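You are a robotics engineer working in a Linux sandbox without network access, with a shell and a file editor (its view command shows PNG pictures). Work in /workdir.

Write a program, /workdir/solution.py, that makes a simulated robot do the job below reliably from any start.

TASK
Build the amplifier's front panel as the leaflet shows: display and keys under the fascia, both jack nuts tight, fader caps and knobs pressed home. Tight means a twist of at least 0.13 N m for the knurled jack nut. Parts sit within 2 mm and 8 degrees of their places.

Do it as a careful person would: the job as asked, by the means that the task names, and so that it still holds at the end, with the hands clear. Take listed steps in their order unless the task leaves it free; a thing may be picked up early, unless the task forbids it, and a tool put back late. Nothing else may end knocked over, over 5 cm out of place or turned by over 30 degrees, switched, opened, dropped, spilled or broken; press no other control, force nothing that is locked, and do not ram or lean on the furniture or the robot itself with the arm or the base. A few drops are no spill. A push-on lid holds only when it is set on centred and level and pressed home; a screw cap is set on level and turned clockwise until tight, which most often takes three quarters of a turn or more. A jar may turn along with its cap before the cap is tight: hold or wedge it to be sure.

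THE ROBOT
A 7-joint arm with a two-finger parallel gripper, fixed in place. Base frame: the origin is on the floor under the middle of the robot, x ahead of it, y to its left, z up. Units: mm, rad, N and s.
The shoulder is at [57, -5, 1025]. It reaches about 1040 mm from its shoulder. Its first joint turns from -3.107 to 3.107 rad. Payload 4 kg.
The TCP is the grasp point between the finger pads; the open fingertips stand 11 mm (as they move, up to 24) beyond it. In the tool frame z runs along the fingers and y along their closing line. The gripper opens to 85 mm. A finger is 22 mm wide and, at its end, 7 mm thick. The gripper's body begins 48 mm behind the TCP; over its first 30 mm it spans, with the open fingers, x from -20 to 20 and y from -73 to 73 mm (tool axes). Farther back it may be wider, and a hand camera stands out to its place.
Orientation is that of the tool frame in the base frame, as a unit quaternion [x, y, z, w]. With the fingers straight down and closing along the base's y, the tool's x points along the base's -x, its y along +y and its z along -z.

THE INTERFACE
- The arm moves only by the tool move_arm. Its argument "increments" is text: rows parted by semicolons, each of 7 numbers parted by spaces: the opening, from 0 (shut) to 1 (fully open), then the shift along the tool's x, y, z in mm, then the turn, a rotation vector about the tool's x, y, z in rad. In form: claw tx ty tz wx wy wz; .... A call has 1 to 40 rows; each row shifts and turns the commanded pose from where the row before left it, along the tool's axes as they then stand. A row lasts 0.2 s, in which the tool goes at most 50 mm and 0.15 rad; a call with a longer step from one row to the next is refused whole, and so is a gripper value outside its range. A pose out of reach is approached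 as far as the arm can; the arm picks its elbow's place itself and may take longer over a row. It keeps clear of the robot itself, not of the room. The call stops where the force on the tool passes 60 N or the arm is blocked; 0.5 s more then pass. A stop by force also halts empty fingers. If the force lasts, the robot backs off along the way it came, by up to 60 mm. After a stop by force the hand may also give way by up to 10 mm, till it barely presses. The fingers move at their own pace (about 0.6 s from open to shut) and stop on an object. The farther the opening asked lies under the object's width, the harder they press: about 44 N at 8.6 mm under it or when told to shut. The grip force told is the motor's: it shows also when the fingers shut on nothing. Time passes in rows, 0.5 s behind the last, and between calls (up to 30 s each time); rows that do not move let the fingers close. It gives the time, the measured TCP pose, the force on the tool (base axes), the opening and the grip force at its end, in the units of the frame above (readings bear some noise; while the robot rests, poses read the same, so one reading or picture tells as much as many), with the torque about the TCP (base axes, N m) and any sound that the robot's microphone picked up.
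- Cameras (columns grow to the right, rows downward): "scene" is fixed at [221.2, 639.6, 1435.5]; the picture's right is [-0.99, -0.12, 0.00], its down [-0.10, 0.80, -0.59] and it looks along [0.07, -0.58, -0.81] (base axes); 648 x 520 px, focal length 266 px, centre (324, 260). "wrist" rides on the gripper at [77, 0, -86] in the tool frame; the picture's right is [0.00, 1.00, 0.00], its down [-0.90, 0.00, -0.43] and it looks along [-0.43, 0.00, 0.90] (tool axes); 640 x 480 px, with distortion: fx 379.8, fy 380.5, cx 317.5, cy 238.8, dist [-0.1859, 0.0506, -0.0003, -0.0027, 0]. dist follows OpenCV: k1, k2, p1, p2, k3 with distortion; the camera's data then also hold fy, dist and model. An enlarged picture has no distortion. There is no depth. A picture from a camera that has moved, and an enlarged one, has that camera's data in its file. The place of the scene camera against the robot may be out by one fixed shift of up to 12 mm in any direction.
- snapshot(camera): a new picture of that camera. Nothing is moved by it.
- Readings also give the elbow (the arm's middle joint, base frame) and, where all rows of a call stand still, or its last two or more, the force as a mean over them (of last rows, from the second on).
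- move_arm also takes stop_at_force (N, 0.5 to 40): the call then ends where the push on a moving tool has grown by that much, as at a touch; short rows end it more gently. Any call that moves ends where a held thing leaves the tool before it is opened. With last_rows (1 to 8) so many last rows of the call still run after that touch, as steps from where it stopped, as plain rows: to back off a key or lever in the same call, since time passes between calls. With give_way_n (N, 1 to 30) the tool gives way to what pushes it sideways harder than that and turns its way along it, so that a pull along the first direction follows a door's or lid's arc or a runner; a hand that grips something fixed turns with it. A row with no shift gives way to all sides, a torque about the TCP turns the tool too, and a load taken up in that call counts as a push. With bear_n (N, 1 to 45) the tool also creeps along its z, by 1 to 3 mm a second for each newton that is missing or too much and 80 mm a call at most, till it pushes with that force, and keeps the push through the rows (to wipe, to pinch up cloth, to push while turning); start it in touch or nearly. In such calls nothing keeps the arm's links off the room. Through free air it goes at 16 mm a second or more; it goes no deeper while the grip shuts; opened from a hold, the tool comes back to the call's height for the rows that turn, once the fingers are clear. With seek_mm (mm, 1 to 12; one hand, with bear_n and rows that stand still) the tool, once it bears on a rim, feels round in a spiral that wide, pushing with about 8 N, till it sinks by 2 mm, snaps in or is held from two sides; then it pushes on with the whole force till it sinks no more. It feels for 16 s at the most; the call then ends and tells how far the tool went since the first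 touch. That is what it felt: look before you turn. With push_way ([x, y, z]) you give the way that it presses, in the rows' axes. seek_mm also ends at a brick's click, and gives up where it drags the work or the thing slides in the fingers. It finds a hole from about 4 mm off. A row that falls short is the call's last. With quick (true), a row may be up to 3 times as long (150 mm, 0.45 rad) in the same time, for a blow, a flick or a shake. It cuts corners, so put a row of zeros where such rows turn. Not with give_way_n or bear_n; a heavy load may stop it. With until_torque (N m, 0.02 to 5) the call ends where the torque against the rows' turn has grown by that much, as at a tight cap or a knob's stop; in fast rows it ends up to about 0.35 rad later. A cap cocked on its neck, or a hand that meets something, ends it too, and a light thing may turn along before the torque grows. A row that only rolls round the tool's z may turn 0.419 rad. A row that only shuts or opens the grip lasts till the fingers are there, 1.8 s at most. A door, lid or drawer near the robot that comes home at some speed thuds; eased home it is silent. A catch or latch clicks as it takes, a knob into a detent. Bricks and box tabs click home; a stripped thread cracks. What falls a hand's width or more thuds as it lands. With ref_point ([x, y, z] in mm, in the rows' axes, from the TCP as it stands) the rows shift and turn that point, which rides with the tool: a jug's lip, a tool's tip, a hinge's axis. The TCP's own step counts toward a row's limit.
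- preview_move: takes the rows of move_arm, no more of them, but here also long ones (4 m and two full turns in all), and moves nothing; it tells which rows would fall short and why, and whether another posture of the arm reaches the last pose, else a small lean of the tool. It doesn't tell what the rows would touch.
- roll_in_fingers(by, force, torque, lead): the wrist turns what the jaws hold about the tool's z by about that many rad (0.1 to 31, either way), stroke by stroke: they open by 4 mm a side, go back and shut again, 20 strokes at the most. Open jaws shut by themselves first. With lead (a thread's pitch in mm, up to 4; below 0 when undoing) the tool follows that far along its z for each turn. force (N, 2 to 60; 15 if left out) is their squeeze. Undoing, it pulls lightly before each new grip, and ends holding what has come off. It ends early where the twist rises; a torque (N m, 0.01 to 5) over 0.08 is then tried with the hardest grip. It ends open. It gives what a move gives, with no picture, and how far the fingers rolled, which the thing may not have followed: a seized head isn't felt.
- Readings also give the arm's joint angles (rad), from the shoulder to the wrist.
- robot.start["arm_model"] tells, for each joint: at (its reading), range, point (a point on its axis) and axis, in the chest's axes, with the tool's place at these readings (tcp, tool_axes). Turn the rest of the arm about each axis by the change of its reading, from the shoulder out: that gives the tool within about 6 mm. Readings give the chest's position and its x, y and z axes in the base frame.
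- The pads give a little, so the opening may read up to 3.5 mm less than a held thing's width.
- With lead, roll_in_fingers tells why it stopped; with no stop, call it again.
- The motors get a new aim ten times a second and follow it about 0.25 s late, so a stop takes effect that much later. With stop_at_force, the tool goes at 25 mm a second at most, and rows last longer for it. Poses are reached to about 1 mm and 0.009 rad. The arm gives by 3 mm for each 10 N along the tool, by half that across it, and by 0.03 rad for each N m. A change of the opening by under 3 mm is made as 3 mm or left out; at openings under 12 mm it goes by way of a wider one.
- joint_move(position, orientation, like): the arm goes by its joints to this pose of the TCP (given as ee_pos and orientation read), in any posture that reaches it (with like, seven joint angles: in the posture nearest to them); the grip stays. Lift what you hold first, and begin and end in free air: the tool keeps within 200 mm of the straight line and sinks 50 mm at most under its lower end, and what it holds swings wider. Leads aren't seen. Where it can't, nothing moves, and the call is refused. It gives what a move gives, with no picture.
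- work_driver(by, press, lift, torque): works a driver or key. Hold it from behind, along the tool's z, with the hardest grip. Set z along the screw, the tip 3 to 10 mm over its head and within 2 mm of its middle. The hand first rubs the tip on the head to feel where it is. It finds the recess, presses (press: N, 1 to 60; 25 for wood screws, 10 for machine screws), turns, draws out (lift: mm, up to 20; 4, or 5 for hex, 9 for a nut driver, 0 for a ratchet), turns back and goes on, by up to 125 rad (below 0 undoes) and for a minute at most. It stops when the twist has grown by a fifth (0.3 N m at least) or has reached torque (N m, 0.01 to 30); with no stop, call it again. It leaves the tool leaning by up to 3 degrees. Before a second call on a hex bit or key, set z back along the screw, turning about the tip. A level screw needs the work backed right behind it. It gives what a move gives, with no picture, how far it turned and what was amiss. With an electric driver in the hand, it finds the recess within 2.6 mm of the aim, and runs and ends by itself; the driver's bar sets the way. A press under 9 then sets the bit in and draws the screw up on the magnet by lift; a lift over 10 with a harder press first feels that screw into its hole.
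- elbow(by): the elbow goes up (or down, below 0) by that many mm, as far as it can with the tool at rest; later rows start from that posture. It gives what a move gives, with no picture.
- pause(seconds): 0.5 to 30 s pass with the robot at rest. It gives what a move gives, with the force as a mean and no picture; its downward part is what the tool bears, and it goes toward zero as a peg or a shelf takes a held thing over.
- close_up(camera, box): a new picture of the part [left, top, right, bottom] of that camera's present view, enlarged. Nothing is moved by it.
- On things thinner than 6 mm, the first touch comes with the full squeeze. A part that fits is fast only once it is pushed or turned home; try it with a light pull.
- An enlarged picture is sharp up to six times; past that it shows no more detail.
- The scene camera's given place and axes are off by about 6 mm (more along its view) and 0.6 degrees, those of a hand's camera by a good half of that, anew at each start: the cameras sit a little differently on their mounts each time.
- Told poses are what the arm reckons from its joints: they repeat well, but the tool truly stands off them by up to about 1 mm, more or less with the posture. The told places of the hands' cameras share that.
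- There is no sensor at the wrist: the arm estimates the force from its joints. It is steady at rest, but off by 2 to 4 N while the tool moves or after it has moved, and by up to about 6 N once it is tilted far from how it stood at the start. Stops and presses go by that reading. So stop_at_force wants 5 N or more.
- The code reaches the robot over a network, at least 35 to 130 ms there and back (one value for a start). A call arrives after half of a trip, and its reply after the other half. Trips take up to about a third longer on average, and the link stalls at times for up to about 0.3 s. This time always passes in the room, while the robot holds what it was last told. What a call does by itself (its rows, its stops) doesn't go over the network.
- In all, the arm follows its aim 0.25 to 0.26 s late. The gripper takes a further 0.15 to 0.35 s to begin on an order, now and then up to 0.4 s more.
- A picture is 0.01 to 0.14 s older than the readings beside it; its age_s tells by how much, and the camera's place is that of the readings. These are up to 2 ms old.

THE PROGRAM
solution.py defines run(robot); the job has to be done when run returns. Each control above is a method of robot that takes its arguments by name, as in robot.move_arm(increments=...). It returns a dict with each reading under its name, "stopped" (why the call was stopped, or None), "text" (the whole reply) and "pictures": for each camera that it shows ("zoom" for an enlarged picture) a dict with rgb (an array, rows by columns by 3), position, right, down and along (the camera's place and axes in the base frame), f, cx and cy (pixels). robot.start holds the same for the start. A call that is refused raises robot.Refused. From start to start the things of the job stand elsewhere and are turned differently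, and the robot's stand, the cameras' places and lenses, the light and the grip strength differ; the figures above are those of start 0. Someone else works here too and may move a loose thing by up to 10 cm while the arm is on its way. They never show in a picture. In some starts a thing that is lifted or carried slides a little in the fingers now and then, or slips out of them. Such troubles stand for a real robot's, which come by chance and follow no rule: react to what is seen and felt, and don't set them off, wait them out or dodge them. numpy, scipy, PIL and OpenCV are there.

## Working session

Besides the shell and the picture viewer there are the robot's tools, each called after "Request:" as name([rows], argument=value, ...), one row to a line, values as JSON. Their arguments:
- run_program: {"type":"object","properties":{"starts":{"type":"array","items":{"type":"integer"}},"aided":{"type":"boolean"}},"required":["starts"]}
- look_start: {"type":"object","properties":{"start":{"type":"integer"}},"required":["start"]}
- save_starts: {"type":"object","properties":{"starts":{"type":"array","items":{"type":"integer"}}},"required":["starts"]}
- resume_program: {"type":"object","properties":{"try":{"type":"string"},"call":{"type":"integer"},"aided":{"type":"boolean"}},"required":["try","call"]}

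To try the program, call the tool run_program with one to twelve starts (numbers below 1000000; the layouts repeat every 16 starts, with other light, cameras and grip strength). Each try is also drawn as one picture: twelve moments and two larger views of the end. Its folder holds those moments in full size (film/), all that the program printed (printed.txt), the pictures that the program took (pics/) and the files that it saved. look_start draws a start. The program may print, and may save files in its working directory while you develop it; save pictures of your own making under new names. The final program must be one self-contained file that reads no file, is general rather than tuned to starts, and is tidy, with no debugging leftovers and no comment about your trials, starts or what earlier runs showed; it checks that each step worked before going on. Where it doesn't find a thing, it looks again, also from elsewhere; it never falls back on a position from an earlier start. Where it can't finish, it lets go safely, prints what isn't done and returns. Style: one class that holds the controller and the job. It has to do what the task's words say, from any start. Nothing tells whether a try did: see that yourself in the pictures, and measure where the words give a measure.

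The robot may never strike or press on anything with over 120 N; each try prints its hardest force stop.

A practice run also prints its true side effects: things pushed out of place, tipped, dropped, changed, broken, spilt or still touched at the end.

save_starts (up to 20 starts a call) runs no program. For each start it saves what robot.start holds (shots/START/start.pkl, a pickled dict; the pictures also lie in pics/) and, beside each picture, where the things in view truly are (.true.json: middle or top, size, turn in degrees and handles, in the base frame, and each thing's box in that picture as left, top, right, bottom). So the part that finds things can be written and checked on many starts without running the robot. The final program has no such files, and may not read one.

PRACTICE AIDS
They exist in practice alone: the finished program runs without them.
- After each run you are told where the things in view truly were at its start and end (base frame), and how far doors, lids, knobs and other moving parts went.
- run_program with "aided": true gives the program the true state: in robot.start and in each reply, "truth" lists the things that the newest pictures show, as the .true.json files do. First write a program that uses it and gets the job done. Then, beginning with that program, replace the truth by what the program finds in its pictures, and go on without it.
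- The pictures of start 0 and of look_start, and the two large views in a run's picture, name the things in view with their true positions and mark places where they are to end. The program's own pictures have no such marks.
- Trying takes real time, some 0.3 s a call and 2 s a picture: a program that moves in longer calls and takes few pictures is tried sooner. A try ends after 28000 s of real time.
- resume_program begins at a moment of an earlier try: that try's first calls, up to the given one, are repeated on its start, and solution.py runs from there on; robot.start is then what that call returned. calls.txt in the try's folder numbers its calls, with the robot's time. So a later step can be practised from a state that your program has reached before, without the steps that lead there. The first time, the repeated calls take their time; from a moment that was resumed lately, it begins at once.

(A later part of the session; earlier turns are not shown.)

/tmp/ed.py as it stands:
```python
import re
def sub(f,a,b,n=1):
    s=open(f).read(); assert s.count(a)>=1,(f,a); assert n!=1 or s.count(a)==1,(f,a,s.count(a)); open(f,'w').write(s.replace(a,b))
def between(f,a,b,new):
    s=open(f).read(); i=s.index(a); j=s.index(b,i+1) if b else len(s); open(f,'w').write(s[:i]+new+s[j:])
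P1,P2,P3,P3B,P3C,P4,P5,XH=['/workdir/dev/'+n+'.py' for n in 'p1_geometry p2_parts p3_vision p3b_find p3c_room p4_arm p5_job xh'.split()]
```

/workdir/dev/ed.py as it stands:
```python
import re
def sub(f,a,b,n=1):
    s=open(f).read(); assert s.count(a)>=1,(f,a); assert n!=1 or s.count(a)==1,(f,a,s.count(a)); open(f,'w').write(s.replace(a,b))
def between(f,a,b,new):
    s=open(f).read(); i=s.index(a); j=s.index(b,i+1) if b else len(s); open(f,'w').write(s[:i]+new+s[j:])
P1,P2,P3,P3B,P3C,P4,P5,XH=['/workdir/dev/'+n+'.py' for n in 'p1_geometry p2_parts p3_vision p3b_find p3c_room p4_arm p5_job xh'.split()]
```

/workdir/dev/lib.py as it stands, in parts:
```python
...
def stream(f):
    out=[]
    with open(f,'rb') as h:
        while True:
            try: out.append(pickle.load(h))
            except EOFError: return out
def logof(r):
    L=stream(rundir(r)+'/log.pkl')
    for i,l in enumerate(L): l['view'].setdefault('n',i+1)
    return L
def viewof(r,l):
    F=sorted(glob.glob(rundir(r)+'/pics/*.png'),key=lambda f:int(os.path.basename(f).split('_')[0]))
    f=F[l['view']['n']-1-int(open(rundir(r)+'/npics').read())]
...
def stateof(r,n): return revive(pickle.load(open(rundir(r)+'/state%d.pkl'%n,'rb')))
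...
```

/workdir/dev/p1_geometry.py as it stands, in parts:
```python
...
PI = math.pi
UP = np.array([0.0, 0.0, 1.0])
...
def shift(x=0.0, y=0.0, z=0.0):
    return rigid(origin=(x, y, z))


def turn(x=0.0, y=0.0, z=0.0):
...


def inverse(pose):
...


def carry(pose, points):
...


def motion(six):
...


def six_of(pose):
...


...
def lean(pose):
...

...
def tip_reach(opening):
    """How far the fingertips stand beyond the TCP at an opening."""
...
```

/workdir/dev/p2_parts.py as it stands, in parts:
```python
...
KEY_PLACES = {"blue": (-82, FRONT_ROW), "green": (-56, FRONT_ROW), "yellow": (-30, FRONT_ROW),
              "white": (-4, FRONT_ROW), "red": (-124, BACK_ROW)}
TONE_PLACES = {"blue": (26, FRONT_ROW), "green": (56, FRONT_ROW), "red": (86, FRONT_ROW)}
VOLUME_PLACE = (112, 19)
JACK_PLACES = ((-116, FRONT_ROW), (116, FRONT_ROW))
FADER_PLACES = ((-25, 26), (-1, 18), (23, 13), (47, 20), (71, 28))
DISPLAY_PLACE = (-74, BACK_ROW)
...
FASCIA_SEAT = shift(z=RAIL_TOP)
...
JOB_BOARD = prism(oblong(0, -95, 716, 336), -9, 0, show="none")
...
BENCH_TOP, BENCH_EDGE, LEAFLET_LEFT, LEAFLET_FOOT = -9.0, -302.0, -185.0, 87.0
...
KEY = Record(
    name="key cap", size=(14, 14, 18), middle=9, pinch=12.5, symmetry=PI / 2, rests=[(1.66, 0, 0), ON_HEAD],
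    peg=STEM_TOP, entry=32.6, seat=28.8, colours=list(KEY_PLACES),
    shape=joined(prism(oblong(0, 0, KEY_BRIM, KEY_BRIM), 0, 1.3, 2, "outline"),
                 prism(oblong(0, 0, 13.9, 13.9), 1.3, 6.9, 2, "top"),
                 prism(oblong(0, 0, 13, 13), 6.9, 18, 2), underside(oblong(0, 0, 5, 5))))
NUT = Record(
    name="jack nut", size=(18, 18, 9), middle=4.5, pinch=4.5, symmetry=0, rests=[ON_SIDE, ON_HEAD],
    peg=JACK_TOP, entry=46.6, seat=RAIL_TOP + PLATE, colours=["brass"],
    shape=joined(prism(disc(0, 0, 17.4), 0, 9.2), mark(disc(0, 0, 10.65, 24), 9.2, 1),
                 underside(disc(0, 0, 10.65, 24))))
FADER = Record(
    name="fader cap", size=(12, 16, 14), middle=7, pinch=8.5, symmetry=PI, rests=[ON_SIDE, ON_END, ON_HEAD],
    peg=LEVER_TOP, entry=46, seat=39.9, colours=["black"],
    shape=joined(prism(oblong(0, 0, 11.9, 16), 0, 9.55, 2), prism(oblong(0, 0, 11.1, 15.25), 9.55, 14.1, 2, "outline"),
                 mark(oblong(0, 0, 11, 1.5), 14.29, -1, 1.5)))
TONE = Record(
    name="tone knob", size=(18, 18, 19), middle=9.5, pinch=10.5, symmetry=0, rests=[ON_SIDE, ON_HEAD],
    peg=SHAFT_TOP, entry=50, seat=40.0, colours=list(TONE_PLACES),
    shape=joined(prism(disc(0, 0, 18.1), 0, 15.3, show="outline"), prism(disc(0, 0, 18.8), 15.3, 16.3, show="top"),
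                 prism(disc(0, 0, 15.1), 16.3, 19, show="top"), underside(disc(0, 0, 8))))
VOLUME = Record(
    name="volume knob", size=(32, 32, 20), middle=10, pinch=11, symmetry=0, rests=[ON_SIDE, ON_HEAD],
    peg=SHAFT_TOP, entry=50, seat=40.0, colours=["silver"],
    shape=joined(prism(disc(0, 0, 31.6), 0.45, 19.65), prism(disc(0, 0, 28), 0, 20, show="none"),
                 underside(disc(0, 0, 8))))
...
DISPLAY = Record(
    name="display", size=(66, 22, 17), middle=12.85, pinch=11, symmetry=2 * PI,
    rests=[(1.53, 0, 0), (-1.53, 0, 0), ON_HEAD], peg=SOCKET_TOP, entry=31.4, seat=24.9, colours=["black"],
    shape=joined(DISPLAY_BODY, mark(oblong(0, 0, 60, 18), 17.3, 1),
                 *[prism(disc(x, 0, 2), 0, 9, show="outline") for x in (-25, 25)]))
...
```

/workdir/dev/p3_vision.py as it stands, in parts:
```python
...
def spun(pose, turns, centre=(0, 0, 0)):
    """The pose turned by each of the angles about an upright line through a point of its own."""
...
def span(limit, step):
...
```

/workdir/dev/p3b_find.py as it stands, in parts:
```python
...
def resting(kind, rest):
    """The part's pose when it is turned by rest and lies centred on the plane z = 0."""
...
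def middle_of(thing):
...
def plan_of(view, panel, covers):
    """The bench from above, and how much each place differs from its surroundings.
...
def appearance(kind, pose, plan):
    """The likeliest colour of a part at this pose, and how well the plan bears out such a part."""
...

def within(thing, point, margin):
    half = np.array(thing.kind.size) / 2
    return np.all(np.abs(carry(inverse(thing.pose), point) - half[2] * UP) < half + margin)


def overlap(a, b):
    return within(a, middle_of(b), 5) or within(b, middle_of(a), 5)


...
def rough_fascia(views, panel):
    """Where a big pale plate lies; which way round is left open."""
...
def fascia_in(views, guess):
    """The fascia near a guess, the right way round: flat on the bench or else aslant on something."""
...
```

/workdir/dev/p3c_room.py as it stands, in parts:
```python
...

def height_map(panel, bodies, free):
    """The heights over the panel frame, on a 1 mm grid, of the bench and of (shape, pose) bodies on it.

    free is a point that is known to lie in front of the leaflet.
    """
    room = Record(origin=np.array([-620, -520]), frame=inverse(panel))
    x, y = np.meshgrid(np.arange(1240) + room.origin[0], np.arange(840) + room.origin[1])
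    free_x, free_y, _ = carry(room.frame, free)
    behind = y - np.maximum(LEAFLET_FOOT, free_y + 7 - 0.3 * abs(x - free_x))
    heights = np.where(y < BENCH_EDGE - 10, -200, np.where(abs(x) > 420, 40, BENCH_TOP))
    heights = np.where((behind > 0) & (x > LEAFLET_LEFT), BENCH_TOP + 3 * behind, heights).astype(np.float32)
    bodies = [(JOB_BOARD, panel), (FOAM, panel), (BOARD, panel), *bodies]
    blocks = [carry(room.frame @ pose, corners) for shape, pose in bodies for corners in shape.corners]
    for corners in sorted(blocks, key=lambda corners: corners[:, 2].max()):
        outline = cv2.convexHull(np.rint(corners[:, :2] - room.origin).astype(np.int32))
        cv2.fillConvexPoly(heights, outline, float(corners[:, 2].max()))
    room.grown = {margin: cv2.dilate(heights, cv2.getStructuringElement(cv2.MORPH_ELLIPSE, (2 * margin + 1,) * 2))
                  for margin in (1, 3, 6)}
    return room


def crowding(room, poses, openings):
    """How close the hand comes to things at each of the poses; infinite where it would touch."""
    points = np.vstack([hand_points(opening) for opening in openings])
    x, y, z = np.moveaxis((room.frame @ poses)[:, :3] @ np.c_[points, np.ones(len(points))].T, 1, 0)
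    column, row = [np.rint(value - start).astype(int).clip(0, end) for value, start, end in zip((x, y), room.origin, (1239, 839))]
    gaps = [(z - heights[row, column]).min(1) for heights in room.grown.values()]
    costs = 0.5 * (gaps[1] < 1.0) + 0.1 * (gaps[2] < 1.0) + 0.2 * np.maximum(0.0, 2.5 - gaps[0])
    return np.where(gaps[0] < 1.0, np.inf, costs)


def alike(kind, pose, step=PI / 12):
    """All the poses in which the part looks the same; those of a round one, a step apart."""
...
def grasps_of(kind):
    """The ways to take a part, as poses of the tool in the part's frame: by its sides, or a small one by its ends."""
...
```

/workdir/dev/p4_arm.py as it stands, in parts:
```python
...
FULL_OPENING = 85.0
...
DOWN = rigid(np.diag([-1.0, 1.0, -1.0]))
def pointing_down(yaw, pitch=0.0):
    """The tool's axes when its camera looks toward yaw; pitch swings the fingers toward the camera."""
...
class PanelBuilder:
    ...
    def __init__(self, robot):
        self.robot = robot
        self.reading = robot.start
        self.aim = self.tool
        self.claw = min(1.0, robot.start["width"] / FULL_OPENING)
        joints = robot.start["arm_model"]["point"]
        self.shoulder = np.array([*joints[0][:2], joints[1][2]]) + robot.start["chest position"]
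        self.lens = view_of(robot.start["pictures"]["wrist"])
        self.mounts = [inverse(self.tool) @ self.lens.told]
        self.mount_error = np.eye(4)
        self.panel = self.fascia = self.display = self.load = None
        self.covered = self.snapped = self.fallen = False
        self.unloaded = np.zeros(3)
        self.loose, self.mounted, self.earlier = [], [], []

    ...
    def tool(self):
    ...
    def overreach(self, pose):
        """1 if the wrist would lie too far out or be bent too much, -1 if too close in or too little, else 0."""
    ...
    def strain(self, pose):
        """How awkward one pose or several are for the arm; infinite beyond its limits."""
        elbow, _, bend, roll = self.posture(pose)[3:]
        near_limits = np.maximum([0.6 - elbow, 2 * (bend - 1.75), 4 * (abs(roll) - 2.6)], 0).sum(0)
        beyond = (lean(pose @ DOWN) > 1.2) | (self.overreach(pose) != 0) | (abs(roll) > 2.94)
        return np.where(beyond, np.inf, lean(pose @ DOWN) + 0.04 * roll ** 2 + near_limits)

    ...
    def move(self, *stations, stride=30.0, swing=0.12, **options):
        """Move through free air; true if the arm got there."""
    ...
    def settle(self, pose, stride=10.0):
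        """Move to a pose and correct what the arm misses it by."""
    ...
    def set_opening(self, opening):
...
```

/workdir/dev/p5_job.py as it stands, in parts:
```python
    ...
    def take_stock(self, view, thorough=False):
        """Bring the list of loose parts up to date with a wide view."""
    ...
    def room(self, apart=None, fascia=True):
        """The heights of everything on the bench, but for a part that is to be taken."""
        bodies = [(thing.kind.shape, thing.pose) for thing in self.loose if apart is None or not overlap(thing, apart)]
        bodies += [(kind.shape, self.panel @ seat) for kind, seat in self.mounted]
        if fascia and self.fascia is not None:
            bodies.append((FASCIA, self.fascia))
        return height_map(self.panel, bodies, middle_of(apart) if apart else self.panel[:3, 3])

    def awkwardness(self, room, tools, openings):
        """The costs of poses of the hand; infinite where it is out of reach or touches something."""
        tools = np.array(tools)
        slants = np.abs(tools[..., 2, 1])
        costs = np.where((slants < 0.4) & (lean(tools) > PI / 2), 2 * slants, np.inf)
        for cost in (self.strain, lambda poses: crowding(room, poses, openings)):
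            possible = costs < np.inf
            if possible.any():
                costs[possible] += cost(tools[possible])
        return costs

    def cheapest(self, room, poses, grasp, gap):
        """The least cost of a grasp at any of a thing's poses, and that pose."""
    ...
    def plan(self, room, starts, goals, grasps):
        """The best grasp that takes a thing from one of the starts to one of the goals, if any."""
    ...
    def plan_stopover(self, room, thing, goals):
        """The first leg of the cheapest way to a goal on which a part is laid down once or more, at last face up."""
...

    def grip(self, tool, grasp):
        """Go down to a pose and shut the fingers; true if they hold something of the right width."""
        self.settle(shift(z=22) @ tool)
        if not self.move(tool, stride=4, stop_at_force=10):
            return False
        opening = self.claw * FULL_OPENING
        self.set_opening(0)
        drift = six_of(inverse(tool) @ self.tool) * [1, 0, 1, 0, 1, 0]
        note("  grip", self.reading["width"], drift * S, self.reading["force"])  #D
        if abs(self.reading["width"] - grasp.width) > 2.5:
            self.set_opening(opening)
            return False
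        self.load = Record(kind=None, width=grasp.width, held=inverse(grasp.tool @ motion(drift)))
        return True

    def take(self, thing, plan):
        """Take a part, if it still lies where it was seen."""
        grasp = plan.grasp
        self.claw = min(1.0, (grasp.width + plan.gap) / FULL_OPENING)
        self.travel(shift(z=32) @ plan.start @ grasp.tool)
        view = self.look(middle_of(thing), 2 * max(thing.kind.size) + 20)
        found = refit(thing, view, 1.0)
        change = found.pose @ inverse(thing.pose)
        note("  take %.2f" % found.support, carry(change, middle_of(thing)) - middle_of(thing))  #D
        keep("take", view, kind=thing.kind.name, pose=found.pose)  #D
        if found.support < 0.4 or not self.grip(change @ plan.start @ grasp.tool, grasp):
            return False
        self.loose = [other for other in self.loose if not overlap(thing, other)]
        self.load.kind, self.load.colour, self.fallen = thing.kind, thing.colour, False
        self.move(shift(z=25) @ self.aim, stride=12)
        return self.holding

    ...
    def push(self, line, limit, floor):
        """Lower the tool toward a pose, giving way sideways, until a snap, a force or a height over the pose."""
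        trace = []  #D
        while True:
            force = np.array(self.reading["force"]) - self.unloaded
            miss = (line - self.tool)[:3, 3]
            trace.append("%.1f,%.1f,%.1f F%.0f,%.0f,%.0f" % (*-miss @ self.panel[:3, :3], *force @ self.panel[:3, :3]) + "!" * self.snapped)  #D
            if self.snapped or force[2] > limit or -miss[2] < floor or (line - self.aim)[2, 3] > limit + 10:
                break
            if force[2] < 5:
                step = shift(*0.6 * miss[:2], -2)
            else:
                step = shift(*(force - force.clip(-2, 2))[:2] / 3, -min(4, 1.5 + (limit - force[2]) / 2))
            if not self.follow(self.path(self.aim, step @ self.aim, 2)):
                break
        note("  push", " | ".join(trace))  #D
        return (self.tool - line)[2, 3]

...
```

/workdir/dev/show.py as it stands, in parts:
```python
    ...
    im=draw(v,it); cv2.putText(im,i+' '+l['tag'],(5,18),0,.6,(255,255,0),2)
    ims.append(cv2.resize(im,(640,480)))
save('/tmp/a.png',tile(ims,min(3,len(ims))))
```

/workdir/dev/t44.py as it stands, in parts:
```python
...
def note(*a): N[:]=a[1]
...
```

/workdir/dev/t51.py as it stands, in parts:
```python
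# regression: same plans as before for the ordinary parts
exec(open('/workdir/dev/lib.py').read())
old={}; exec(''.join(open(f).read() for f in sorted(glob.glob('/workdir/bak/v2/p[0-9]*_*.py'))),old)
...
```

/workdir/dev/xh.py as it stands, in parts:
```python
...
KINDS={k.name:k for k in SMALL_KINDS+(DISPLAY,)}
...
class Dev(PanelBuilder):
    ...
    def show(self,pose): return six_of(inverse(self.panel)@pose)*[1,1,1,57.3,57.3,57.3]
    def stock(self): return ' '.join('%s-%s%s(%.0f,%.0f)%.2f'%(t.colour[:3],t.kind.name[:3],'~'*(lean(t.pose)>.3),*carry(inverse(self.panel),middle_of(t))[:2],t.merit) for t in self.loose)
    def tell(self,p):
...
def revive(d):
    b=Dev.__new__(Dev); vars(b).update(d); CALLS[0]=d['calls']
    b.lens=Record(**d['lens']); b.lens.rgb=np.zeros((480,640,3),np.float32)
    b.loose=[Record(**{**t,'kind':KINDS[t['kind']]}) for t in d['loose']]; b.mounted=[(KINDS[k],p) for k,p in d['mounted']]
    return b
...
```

```bash
cd /workdir; cat > dev/t52.py <<'E'
# toppled parts at random places: legs until the part can go on
exec(open('/workdir/dev/lib.py').read())
import sys
rng=np.random.default_rng(int(sys.argv[1])); N=int(sys.argv[2])
runs=[d.split('/')[-1] for d in sorted(glob.glob('/workdir/runs/028*'))]
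jobs={KEY.name:(2,KEY_PLACES['green']),NUT.name:(8,JACK_PLACES[1]),FADER.name:(11,FADER_PLACES[2]),TONE.name:(15,TONE_PLACES['green']),VOLUME.name:(17,VOLUME_PLACE),DISPLAY.name:(0,DISPLAY_PLACE)}
names=sys.argv[3:] or list(jobs)
for n in range(N):
    k=KINDS[names[n%len(names)]]; step,place=jobs[k.name]; r=runs[rng.integers(len(runs))]; b=stateof(r,step); b.mounted=b.mounted
    room=b.room()
    while True:
        x,y=rng.uniform(-300,300),rng.uniform(-240,40)
        if all(abs(room.grown[6][int(y+dy)+520,int(x+dx)+620])<.5 for dx in span(k.size[0]/2,k.size[0]/2) for dy in span(k.size[0]/2,k.size[0]/2)): break
    rest=k.rests[rng.integers(len(k.rests))]
    th=Record(kind=k,colour='x',pose=b.panel@shift(x,y)@turn(z=rng.uniform(0,7))@resting(k,rest),merit=1)
    goals=alike(k,b.panel@shift(*place,k.seat+3.5*(k is DISPLAY))); out=[]; t=time.time(); legs=0
    for _ in range(6):
        room=b.room(th)
        p=b.plan(room,alike(k,th.pose),goals,grasps_of(k)) if lean(th.pose)<(2 if k is DISPLAY else .3) else None
        if p: out.append('ON %.1f'%p.cost); break
        legs+=1
        try: p=b.plan_stopover(room,th,goals)
        except RuntimeError as e: out.append('STUCK'); break
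        out.append('[%.1f w%.0f gap%d lean %.2f %.2f -> %.0f,%.0f /%.0f]'%(p.cost,p.grasp.width,p.gap,lean(p.start@p.grasp.tool@DOWN),lean(p.goal@p.grasp.tool@DOWN),*b.show(p.goal)[:2],np.degrees(lean(p.goal))))
        th.pose=shift(*rng.normal(0,1.5,2))@spun(p.goal,[rng.normal(0,.06)])[0]
    print(r[9:],k.name,'%.0f,%.0f'%(x,y),np.round(rest,1),*out,'%.0fs/leg'%((time.time()-t)/max(legs,1)),flush=True)
E
export OMP_NUM_THREADS=1; (timeout 500 python dev/t52.py 1 6 > /tmp/o1 2>&1 &  timeout 500 python dev/t52.py 2 6 > /tmp/o2 2>&1; wait); cat /tmp/o1 /tmp/o2
```

```text
1041 key cap 270,-200 [3.1 0.  0. ] [9.9 w17 gap11 lean 0.96 0.52 -> 212,-195 /95] [5.4 w14 gap11 lean 1.14 0.52 -> -262,-156 /0] ON 0.2 24s/leg
52 jack nut 23,-148 [3.1 0.  0. ] [11.7 w18 gap11 lean 1.13 0.44 -> -141,-143 /90] [7.2 w18 gap11 lean 0.52 1.05 -> 145,-157 /0] ON 0.5 31s/leg
1014 fader cap -132,-104 [3.1 0.  0. ] [10.7 w16 gap11 lean 0.00 0.00 -> 138,-163 /180] [9.6 w12 gap11 lean 1.05 0.52 -> 132,-159 /90] [5.5 w12 gap11 lean 1.05 0.52 -> -123,-156 /0] ON 0.4 42s/leg
1035 tone knob 250,-229 [3.1 0.  0. ] [8.8 w18 gap11 lean 1.13 0.44 -> 178,-193 /90] [5.1 w18 gap11 lean 1.13 0.44 -> 62,-168 /0] ON 0.3 38s/leg
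1035 volume knob 6,-97 [3.1 0.  0. ] [8.9 w32 gap11 lean 1.13 0.44 -> 239,-173 /90] [5.1 w32 gap11 lean 1.13 0.44 -> -50,-168 /0] ON 0.7 35s/leg
1035 display 278,-198 [1.5 0.  0. ] [7.7 w66 gap11 lean 0.22 0.63 -> 222,-208 /39] ON 3.5 64s/leg
52 key cap -245,-72 [1.7 0.  0. ] [5.5 w14 gap11 lean 1.14 0.52 -> -237,-135 /0] ON 0.2 25s/leg
1020 jack nut 37,-198 [3.1 0.  0. ] [12.2 w18 gap11 lean 1.13 0.44 -> 197,-199 /90] [7.0 w18 gap11 lean 0.52 1.05 -> 193,-197 /0] ON 0.4 31s/leg
1014 fader cap -92,-97 [1.6 0.  0. ] [6.7 w12 gap11 lean 0.00 0.00 -> 177,-192 /90] [5.5 w12 gap11 lean 1.05 0.52 -> -123,-156 /0] ON 0.4 41s/leg
1041 tone knob 87,-126 [1.6 0.  0. ] [6.4 w18 gap11 lean 0.00 0.00 -> 110,-163 /90] [5.1 w18 gap11 lean 1.13 0.44 -> 118,-168 /0] ON 0.3 38s/leg
1041 volume knob 116,-145 [1.6 0.  0. ] [5.9 w32 gap11 lean 0.79 0.79 -> -106,-168 /0] ON 0.5 36s/leg
1049 display 200,-212 [3.1 0.  0. ] [11.7 w66 gap11 lean 0.79 0.83 -> -329,-175 /88] ON 4.2 52s/leg
```

```bash
cd /workdir; cat > dev/t53.py <<'E'
exec(open('/workdir/dev/lib.py').read())
def steplog(r,n):
    L=logof(r); a=stateof(r,n).calls
    try: z=stateof(r,n+1).calls
    except Exception: z=1e9
    return [(i,l) for i,l in enumerate(L) if a<l['view']['call']<=z]
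if __name__=='__main__':
  for s,n in ((1112,17),(1119,8),(1107,0),(1108,17),(1117,2),(1105,6),(1118,6),(1114,10),(1107,13),(1108,13),(1116,0),(1106,4),(1105,2),(1106,5)):
    print(s,n,' '.join('%d%s'%(i,l['tag'][:2]) for i,l in steplog('030_start%d'%s,n)[:34]))
E
python dev/t53.py
```

```text
1112 17 189wi 190cl 191ta 192su 193su 194su 195su 196su 197su 198su 199tu 200tu 201tu 202tu 203tu 204tu 205tu 206tu 207tu 208su 209su 210su 211su 212su 213su 214su 215tu 216tu 217tu 218tu 219tu 220tu 221tu 222tu
1119 8 126wi 127cl 128ta 129su 130su 131su 132su 133su 134su 135su 136tu 137tu 138tu 139ta 140su 141su 142su 143su 144su 145su 146su 147tu 148tu 149tu 150ta 151su 152su 153su 154su 155su 156su 157su 158tu 159tu
1107 0 7di 8di 9di 10ta 11su 12su 13su 14su 15su 16su 17su 18di 19di 20di
1108 17 405wi 406cl 407ta 408su 409su 410su 411su 412su 413su 414su 415tu 416tu 417tu
1117 2 42wi 43cl 44ta 45su 46su 47su 48su 49su 50su 51su 52tu 53tu 54tu 55ta 56su 57su 58su 59su 60su 61su 62su 63tu 64tu 65tu 66ta 67su 68su 69su 70su 71su 72su 73su 74tu 75tu
1105 6 246pa 247fa 248fa 249se 250se 251su 252su 253su 254su 255su 256su 257su
1118 6 227pa 228fa 229fa 230se 231se 232su 233su 234su 235su 236su 237su 238su
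1114 10 173wi 174cl 175ta 176su 177su 178su 179su 180su 181su 182su 183tu 184tu 185tu
1107 13 383wi 384cl 385ta 386su 387su 388su 389su 390su 391su 392su 393tu 394tu 395tu
1108 13 326wi 327cl 328ta 329su 330su 331su 332su 333su 334su 335su 336tu 337tu 338tu 339tu 340tu 341tu
1116 0 7di 8di 9di 10ta 11su 12su 13su 14su 15su 16su 17su 18di 19di 20di 21di 22di 23di 24su 25su 26su 27su 28su 29su 30su 31di 32di 33di 34di 35di 36di 37di 38di 39di 40di
1106 4 146wi 147cl 148ta 149su 150su 151su 152su 153su 154su 155su 156tu 157tu 158tu 159ta 160su 161su 162su 163su 164su 165su 166su 167tu 168tu 169tu 170ta 171su 172su 173su 174su 175su 176su 177su 178tu 179tu
1105 2 49wi 50cl 51cl 52ta 53su 54su 55su 56su 57su 58su 59su 60tu 61tu 62tu 63ta 64su 65su 66su 67su 68su 69su 70su 71tu 72tu 73tu 74ta 75su 76su 77su 78su 79su 80su 81su 82tu
1106 5 270su 271su 272su 273su 274su 275su 276su 277wi 278cl 279ta 280su 281su 282su 283su 284su 285su 286su 287tu 288tu 289tu 290ta 291su 292su 293su 294su 295su 296su 297su 298tu 299tu 300tu 301ta 302su 303su
```

```bash
cd /workdir; sed -i 's/ims.append(cv2.resize(im,(640,480)))/ims.append(cv2.resize(im,(640,480) if len(sys.argv)<9 else (400,300),interpolation=cv2.INTER_AREA))/; s/min(3,len(ims))/min(3 if len(ims)<7 else 4,len(ims))/' dev/show.py; python dev/show.py 030_start1112 192 194 199 030_start1119:136 030_start1107:18 030_start1108:415 030_start1117:52 030_start1105:251 030_start1118:232 030_start1114:183 030_start1107:393 030_start1108:336 030_start1108:339 030_start1116:18 030_start1106:156 030_start1105:60
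```

```text
(no output)
```

View /tmp/a.png

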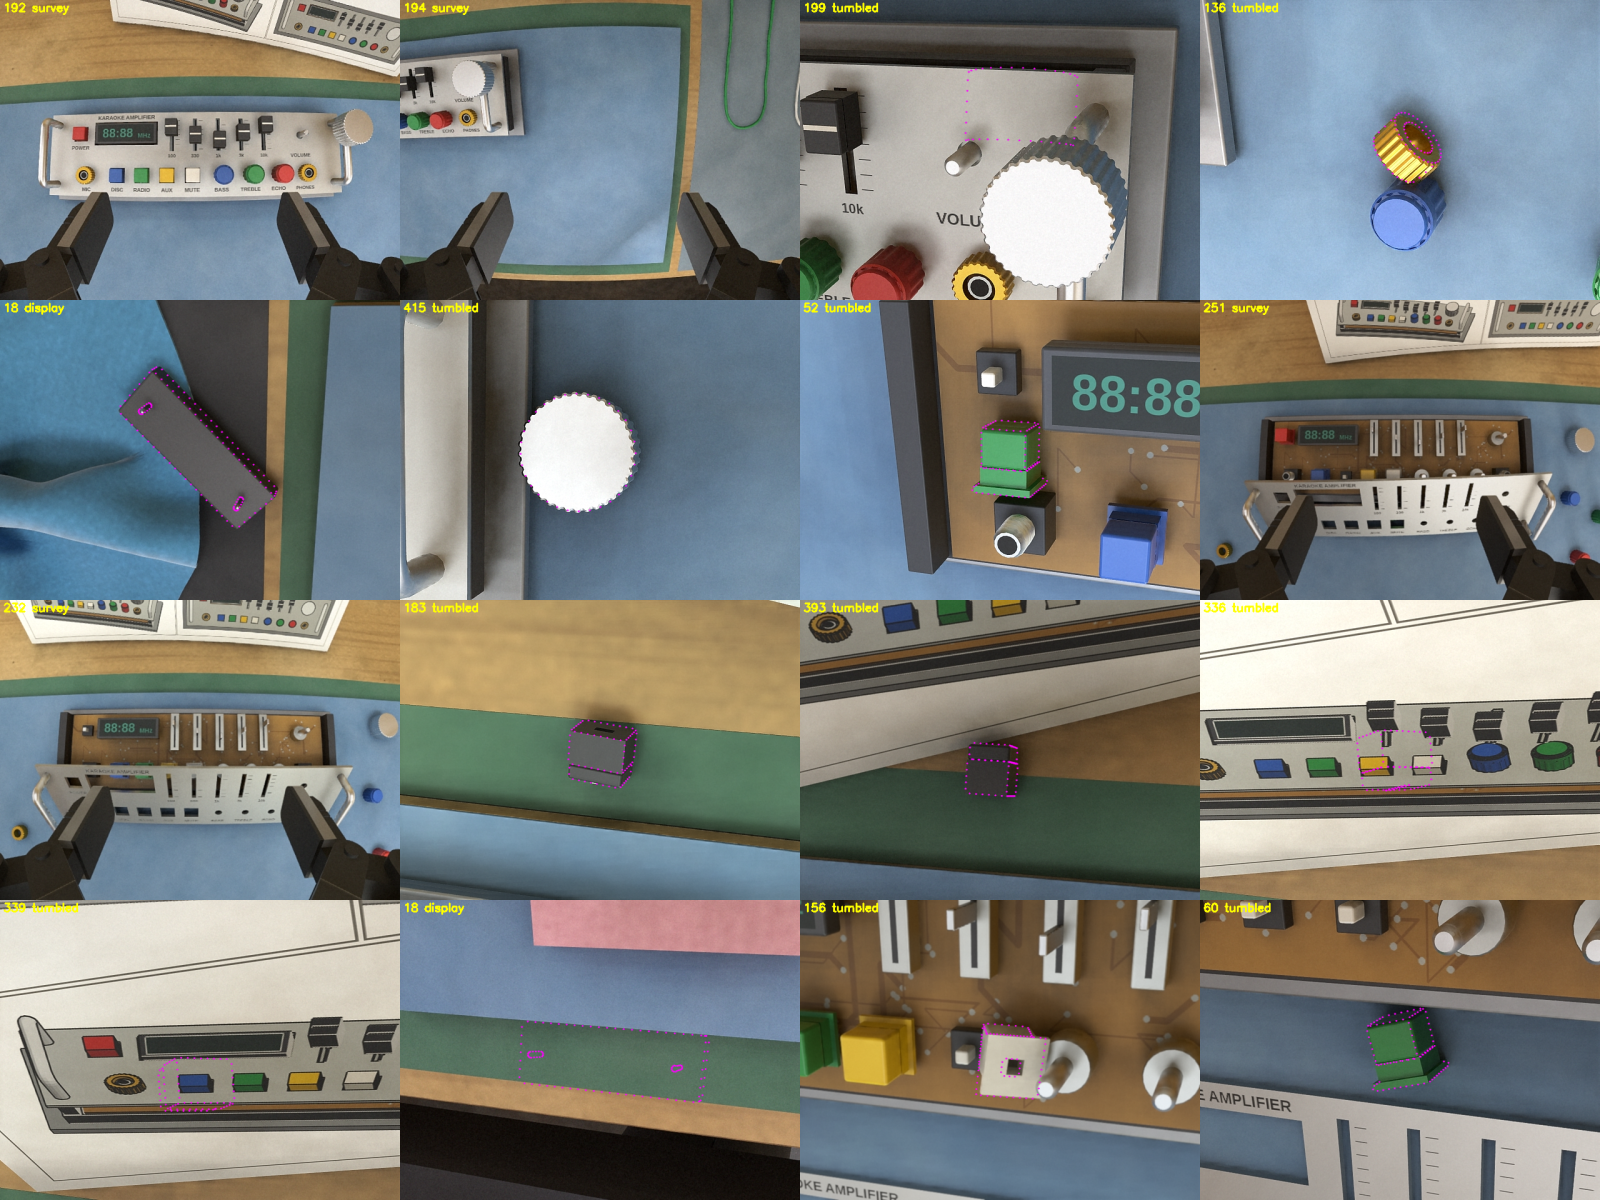

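```bash
cd /workdir; cat > /tmp/e.py <<'E'
exec(open('/workdir/dev/ed.py').read())
between(P3B,"def within(","def overlap(",'''def within(thing, point, margin):
    x, y, z = carry(inverse(thing.pose), point)
    length, width, height = thing.kind.size
    beside = max(abs(x) - length / 2, abs(y) - width / 2) if thing.kind.symmetry else math.hypot(x, y) - width / 2
    return max(beside, -z, z - height) < margin


''')
between(P3C,"def height_map(","    bodies = [(JOB_BOARD",'''def height_map(panel, bodies, part=None):
    """The heights over the panel frame, on a 1 mm grid, of the bench and of (shape, pose) bodies on it.

    The leaflet and the things at the sides may stand anywhere in their zones, except right by a part seen there.
    """
    room = Record(origin=np.array([-620, -520]), frame=inverse(panel))
    x, y = np.meshgrid(np.arange(1240) + room.origin[0], np.arange(840) + room.origin[1])
    zones = np.maximum(49 * (abs(x) > 420), 3 * (y - LEAFLET_FOOT) * (x > LEAFLET_LEFT))
    if part:
        part_x, part_y, _ = carry(room.frame, middle_of(part))
        zones = np.clip(3 * (np.hypot(x - part_x, y - part_y) - max(part.kind.size) / 2 - 14), 0, zones)
    heights = np.where(y < BENCH_EDGE - 10, -200, BENCH_TOP + zones).astype(np.float32)
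''')
between(P3C,"    x, y, z = np.moveaxis((room.frame @ poses)","    costs = 0.5 *",'''    x, y, z = np.moveaxis((room.frame @ poses)[:, :3] @ np.c_[points, np.ones(len(points))].T, 1, 0)
    cells = np.ravel_multi_index([(value + 0.5 - start).astype(int) for value, start in zip((y, x), room.origin[::-1])],
                                 room.grown[1].shape, "clip")
    gaps = [(z - heights.take(cells)).min(1) for heights in room.grown.values()]
''')
sub(P5,"height_map(self.panel, bodies, middle_of(apart) if apart else self.panel[:3, 3])","height_map(self.panel, bodies, apart)")
sub(P4,'''        near_limits = np.maximum([0.6 - elbow, 2 * (bend - 1.75), 4 * (abs(roll) - 2.6)], 0).sum(0)
        beyond = (lean(pose @ DOWN) > 1.2) | (self.overreach(pose) != 0) | (abs(roll) > 2.94)
        return np.where(beyond, np.inf, lean(pose @ DOWN) + 0.04 * roll ** 2 + near_limits)''','''        slant = lean(pose @ DOWN)
        near_limits = np.maximum([0.6 - elbow, 2 * (bend - 1.75), 4 * (abs(roll) - 2.6), 2 * (slant - 0.95)], 0).sum(0)
        beyond = (slant > 1.2) | (self.overreach(pose) != 0) | (abs(roll) > 2.94)
        return np.where(beyond, np.inf, slant + 0.04 * roll ** 2 + near_limits)''')
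sub(P5,'''        for cost in (self.strain, lambda''','''        for failed in self.failed_grips:
            costs += 2 * np.all(np.abs(tools - failed) < (0.3, 0.3, 0.3, 8), (-2, -1))
        for cost in (self.strain, lambda''')
sub(P4,"        self.loose, self.mounted, self.earlier = [], [], []","        self.loose, self.mounted, self.earlier, self.failed_grips = [], [], [], []")
between(P5,"    def grip(self","    def take(self",'''    def grip(self, tool, grasp):
        """Go down to a pose and shut the fingers; true if they hold something of the right width."""
        opening = self.claw * FULL_OPENING
        self.settle(shift(z=22) @ tool)
        if self.move(tool, stride=4, stop_at_force=10):
            self.set_opening(0)
            drift = six_of(inverse(tool) @ self.tool) * [1, 0, 1, 0, 1, 0]
            note("  grip", self.reading["width"], drift * S, self.reading["force"])  #D
            if abs(self.reading["width"] - grasp.width) < 2.5:
                self.load = Record(kind=None, width=grasp.width, held=inverse(grasp.tool @ motion(drift)))
                return True
            self.set_opening(opening)
        self.failed_grips.append(tool)
        return False

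''')
sub(XH,"b=Dev.__new__(Dev); vars(b).update(d);","b=Dev.__new__(Dev); b.failed_grips=[]; vars(b).update(d);")
E
python /tmp/e.py
cat > dev/t54.py <<'E'
exec(open('/workdir/dev/t53.py').read().split("if __name__")[0])
import sys
C=[(1119,8,136),(1107,0,18),(1108,17,415),(1117,2,52),(1117,2,96),(1114,10,183),(1107,13,393),(1106,4,156),(1105,2,60),(1106,5,287),(1107,4,None),(1108,2,None),(1110,5,None),(1118,5,None),(1110,7,None)]
for s,n,i in C:
    r='030_start%d'%s; b=stateof(r,n); L=logof(r); l=L[i] if i else [l for _,l in steplog(r,n) if l['tag']=='tumbled'][0]
    k=KINDS[l['kind']]; th=Record(kind=k,pose=l['pose']); first=[l for _,l in steplog(r,n) if l['tag']=='take'][0]
    b.loose=[t for t in b.loose if not overlap(t,Record(kind=k,pose=first['pose']))]
    room=b.room(th); starts=alike(k,th.pose); out=[]; t=time.time()
    for gap in (11,5):
        c=np.array([b.cheapest(room,starts,g,gap)[0]+g.cost for g in grasps_of(k)]); out.append('%d best %.1f'%(np.isfinite(c).sum(),c.min()))
    print(s,k.name,b.show(th.pose)[:3],'lean %.2f'%lean(th.pose),out,'%.0fs'%(time.time()-t))
for s,i in ((1105,251),(1118,232)):
    r='030_start%d'%s; b=stateof(r,6); L=logof(r); V=[viewof(r,l) for l in L[i:i+7]]
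    f=fascia_in(V,rough_fascia(V,b.panel)); print(f.support,b.show(f.pose)); b.fascia=f.pose
    for v in V: b.take_stock(v)
    print(b.stock()); room=b.room(fascia=False); pickle.dump((f.pose,room),open('/tmp/f%d.pkl'%s,'wb'))
    for x,y,yaw in itertools.product((-150,150),(-26,26),(-PI/2,PI/2)):
        T=np.array([shift(x,y,9)@pointing_down(yaw,p)@shift(z=-tip_reach(8)) for p in span(.7,.1)])
        print(x,y,'%.1f'%yaw,b.awkwardness(room,f.pose@T,(8,19)).round(1),'\n   goal',b.awkwardness(room,b.panel@FASCIA_SEAT@T,(8,13)).round(1))
E
python dev/t54.py
```

```text
1119 jack nut [229.76 -39.47   8.86] lean 1.63 ['3292 best 0.2', '3300 best 0.2'] 4s
1107 display [-407.14   18.28   10.73] lean 3.05 ['134 best 0.7', '134 best 0.7'] 3s
1108 volume knob [184.58   1.13   0.94] lean 0.05 ['0 best inf', '0 best inf'] 1s
1117 key cap [-119.08  -10.09   34.46] lean 1.70 ['6 best 2.5', '6 best 2.5'] 2s
1117 key cap [-116.06   -9.84   33.21] lean 1.70 ['0 best inf', '0 best inf'] 2s
1114 fader cap [-20.19 105.23  -2.29] lean 1.58 ['0 best inf', '2 best 2.3'] 2s
1107 fader cap [-9.64 95.48 -0.55] lean 1.57 ['0 best inf', '5 best 2.4'] 1s
1106 key cap [ 13.56 -19.55  45.13] lean 2.72 ['471 best 1.3', '478 best 1.3'] 1s
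1105 key cap [  1.48 -72.46   9.91] lean 1.66 ['166 best 1.6', '174 best 1.6'] 2s
1106 key cap [-142.51    3.49   34.13] lean 1.68 ['17 best 3.5', '58 best 2.9'] 2s
1107 key cap [-208.78   -3.22   18.77] lean 3.09 ['276 best 1.2', '276 best 1.2'] 1s
1108 key cap [-208.21   10.66   10.88] lean 1.70 ['1447 best 0.8', '1501 best 0.8'] 2s
1110 key cap [-305.29    5.54   18.75] lean 3.09 ['403 best 1.2', '403 best 1.2'] 1s
1118 key cap [-292.34   44.8     9.43] lean 1.71 ['101 best 1.1', '101 best 1.1'] 1s
1110 jack nut [-196.69 -194.89    9.8 ] lean 1.59 ['1224 best 1.3', '1224 best 1.3'] 3s
  fits ['0.33', '0.30']
  fits ['0.33', '0.30', '0.98', '0.36']
0.9847328244274809 [  3.87 -56.54  28.51  40.23   0.33   1.32]Traceback (most recent call last):
  File "/workdir/dev/t54.py", line 16, in <module>
    print(b.stock()); room=b.room(fascia=False); pickle.dump((f.pose,room),open('/tmp/f%d.pkl'%s,'wb'))
          ~~~~~~~^^
  File "all", line 1866, in stock
  File "all", line 1866, in <genexpr>
TypeError: can't multiply sequence by non-int of type 'numpy.bool'
```

```bash
cd /workdir; sed -i "s/'~'\*(lean(t.pose)>.3)/'~'*int(lean(t.pose)>.3)/" dev/xh.py; sed -i 's/^for s,n,i in C:/for s,n,i in C[2:3]:/; s/    room=b.room(th); starts/    print(b.stock()); room=b.room(th); starts/' dev/t54.py; python dev/t54.py
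```

```text
gre-key(-200,4)0.74 bla-fad(-416,-30)0.26 bla-fad(4,-226)0.87
1108 volume knob [184.58   1.13   0.94] lean 0.05 ['0 best inf', '0 best inf'] 1s
  fits ['0.33', '0.30']
  fits ['0.33', '0.30', '0.98', '0.36']
0.9847328244274809 [  3.87 -56.54  28.51  40.23   0.33   1.32]
bra-jac(-223,-120)0.92 bra-jac(-300,-120)0.90 bla-fad(-384,-254)0.34 bla-fad(-415,-19)0.29 bla-fad(2,-225)0.86 bla-fad(-72,-222)0.85 bla-fad(-132,-213)0.83 bla-fad(112,-225)0.87 bla-fad(57,-225)0.85 red-ton(240,-135)0.84 sil-vol(246,21)0.85 gre-ton(275,-83)0.80 blu-ton(225,-54)0.69
-150 -26 -1.6 [0.  0.1 0.2 0.3 inf inf inf inf inf inf inf inf inf inf inf] 
   goal [inf inf inf inf 0.3 0.2 0.1 0.  0.1 0.2 0.3 0.4 inf inf inf]
-150 -26 1.6 [inf inf inf inf inf inf inf inf inf inf inf 1.3 1.7 inf inf] 
   goal [inf inf inf 1.6 2.  inf inf inf inf inf inf inf inf inf inf]
-150 26 -1.6 [0.  0.1 0.2 0.3 0.4 inf inf inf inf inf inf inf inf inf inf] 
   goal [inf inf inf inf inf inf inf 0.  0.1 0.2 0.3 1.  1.1 inf inf]
-150 26 1.6 [inf inf inf inf inf inf inf inf inf inf 1.1 1.7 1.9 inf inf] 
   goal [inf inf 1.8 2.5 inf inf inf inf inf inf inf inf inf inf inf]
150 -26 -1.6 [0.  0.1 0.2 0.3 0.5 0.6 0.7 inf inf inf inf inf inf inf inf] 
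   goal [inf inf inf inf inf inf inf 0.1 0.1 0.2 0.3 0.4 0.6 0.7 0.8]
150 -26 1.6 [inf inf inf inf inf inf inf inf 0.7 0.6 0.6 0.5 0.4 0.3 0.3] 
   goal [0.8 0.7 0.7 0.6 0.5 0.4 0.4 0.3 inf inf inf inf inf inf inf]
150 26 -1.6 [0.  0.1 0.2 0.3 0.4 0.6 0.7 0.8 inf inf inf inf inf inf inf] 
   goal [inf inf inf inf inf inf inf inf inf 0.2 0.3 0.4 0.5 0.7 0.8]
150 26 1.6 [inf inf inf inf inf inf inf 0.8 0.7 0.7 0.6 0.5 0.4 0.4 0.3] 
   goal [0.8 0.7 0.7 0.6 0.5 0.5 inf inf inf inf inf inf inf inf inf]
  fits ['0.34', '0.39']
  fits ['0.34', '0.39', '0.79', '0.49']
0.7940074906367042 [ -3.37 -48.18  32.41  42.14   0.05  -0.03]
bra-jac(-300,-121)0.92 bra-jac(-226,-103)0.73 red-key(-310,-19)0.68 bla-fad(-78,-207)0.86 bla-fad(-110,-212)0.85 bla-fad(1,-225)0.85 bla-fad(95,-219)0.85 bla-fad(56,-225)0.84 red-ton(241,-134)0.84 gre-ton(304,-77)0.84 blu-ton(225,-54)0.69 sil-vol(248,36)0.66
-150 -26 -1.6 [0.  0.1 0.2 0.3 0.4 inf inf inf inf inf inf inf inf inf inf] 
   goal [inf inf inf inf inf 0.3 0.1 0.  0.1 0.2 0.3 0.4 0.5 inf inf]
-150 -26 1.6 [inf inf inf inf inf inf inf inf inf inf 1.5 inf inf inf inf] 
   goal [inf inf 1.7 inf inf inf inf inf inf inf inf inf inf inf inf]
-150 26 -1.6 [0.  0.1 0.2 0.3 0.4 inf inf inf inf inf inf inf inf inf inf] 
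   goal [inf inf inf inf inf inf inf 0.  0.1 0.2 0.3 0.4 0.5 inf inf]
-150 26 1.6 [inf inf inf inf inf inf inf inf inf inf inf inf inf inf inf] 
   goal [inf inf 2.2 inf inf inf inf inf inf inf inf inf inf inf inf]
150 -26 -1.6 [0.  0.2 0.3 0.4 0.5 0.6 0.8 inf inf inf inf inf inf inf inf] 
   goal [inf inf inf inf inf inf inf inf 0.1 0.2 0.3 0.4 0.5 0.7 0.8]
150 -26 1.6 [inf inf inf inf inf inf inf inf 0.7 0.7 0.6 0.5 0.5 0.4 0.3] 
   goal [0.8 0.7 0.7 0.6 0.5 0.5 0.4 inf inf inf inf inf inf inf inf]
150 26 -1.6 [0.2 0.1 0.3 0.4 0.5 0.6 0.7 inf inf inf inf inf inf inf inf] 
   goal [inf inf inf inf inf inf inf inf inf inf 0.3 0.4 0.5 0.7 0.8]
150 26 1.6 [inf inf inf inf inf inf inf inf 0.7 0.7 0.6 0.6 0.5 0.4 0.6] 
   goal [0.8 0.8 0.7 0.6 0.6 inf inf inf inf inf inf inf inf inf inf]
```

```bash
cd /workdir; cat > dev/t55.py <<'E'
exec(open('/workdir/dev/lib.py').read())
R={}
for d in sorted(glob.glob('/workdir/runs/030*')):
    r=d.split('/')[-1]; L=logof(r); T=[l for l in L if l['tag']=='tumbled']; N=[l.split() for l in open(d+'/notes.txt') if l.startswith('tumbled')]
    TT=dict(stream(d+'/truth.pkl')); assert len(T)==3*len(N); seen=set()
    for j,w in enumerate(N):
        l=T[3*j+2]; k=KINDS[l['kind']]; m=carry(l['pose'],k.middle*UP)
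        key=tuple(np.round(m/6)); 
        if key in seen: continue
        seen.add(key)
        tr=[t for x in T[3*j:3*j+3] for t in TT.get(x['view']['call'],[]) if k.name in t['name']]
        ok=any(np.linalg.norm(np.array(t['centre'])-m)<6 for t in tr)
        try:
            v=viewof(r,l); w2={**l,'view':{**l['view'],'n':l['view']['n']+1}}; wide=viewof(r,w2); sv=[x for x in L if x['tag']=='survey'][0]['view']
            for a in ('focal','centre','dist','distortion','lens'):
                if a in sv: setattr(wide,a,sv[a])
            wide.camera=v.tool@inverse(sv['tool'])@sv['camera']
            mt=appearance(k,l['pose'],plan_of(wide,v.panel,[])).match
        except IndexError: mt=-1
        R.setdefault((k.name,ok),[]).append((float(w[1]),round(mt,2)))
for k in sorted(R): print(k,' '.join('%.2f/%.2f'%x for x in sorted(R[k]) if k[1] or x[0]>.4))
E
python dev/t55.py
```

```text
('fader cap', False) 0.46/0.00 0.48/0.03 0.50/0.11 0.50/0.48 0.51/0.00 0.51/0.00 0.53/0.00 0.53/0.01 0.55/0.00 0.55/0.00 0.57/0.00 0.93/1.00
('fader cap', True) 0.88/1.00 0.90/0.99 0.91/1.00 0.91/1.00 0.91/1.00 0.92/0.96 0.93/0.99 0.93/1.00 0.95/1.00 0.96/1.00 0.97/1.00
('jack nut', False) 
('jack nut', True) 0.57/0.63 0.57/0.86 0.59/0.45 0.65/0.89 0.65/0.92 0.66/0.74 0.66/0.98 0.67/0.53 0.68/0.74 0.72/0.99 0.73/0.58 0.73/1.00 0.76/0.78 0.79/0.97
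('key cap', False) 0.41/0.08 0.42/0.22 0.48/0.35 0.58/0.08
('key cap', True) 0.61/1.00 0.64/1.00 0.65/1.00 0.67/1.00 0.67/1.00 0.68/1.00 0.69/0.94 0.69/0.96 0.69/1.00 0.69/1.00 0.69/1.00 0.69/1.00 0.70/0.87 0.70/0.97 0.71/0.70 0.71/0.99 0.71/1.00 0.71/1.00 0.72/0.96 0.72/1.00 0.73/0.99 0.74/0.94 0.76/0.92 0.76/1.00 0.77/0.91 0.77/0.97 0.77/0.97 0.78/0.98 0.78/1.00 0.79/0.19 0.79/0.93 0.79/1.00 0.80/0.98 0.81/0.92 0.81/0.99 0.82/0.96 0.82/1.00 0.83/0.97 0.84/1.00 0.85/0.98 0.85/0.99 0.87/0.99
('tone knob', False) 0.69/1.00 0.72/1.00
('tone knob', True) 0.62/0.99 0.63/1.00 0.68/0.98 0.71/0.97 0.74/0.94 0.74/1.00 0.75/1.00 0.76/0.94 0.76/1.00 0.77/0.95 0.78/0.98 0.84/0.96 0.85/0.97
('volume knob', False) 0.43/0.92 0.50/1.00 0.72/1.00 0.77/1.00
('volume knob', True) 0.73/1.00 0.75/1.00 0.78/1.00
```

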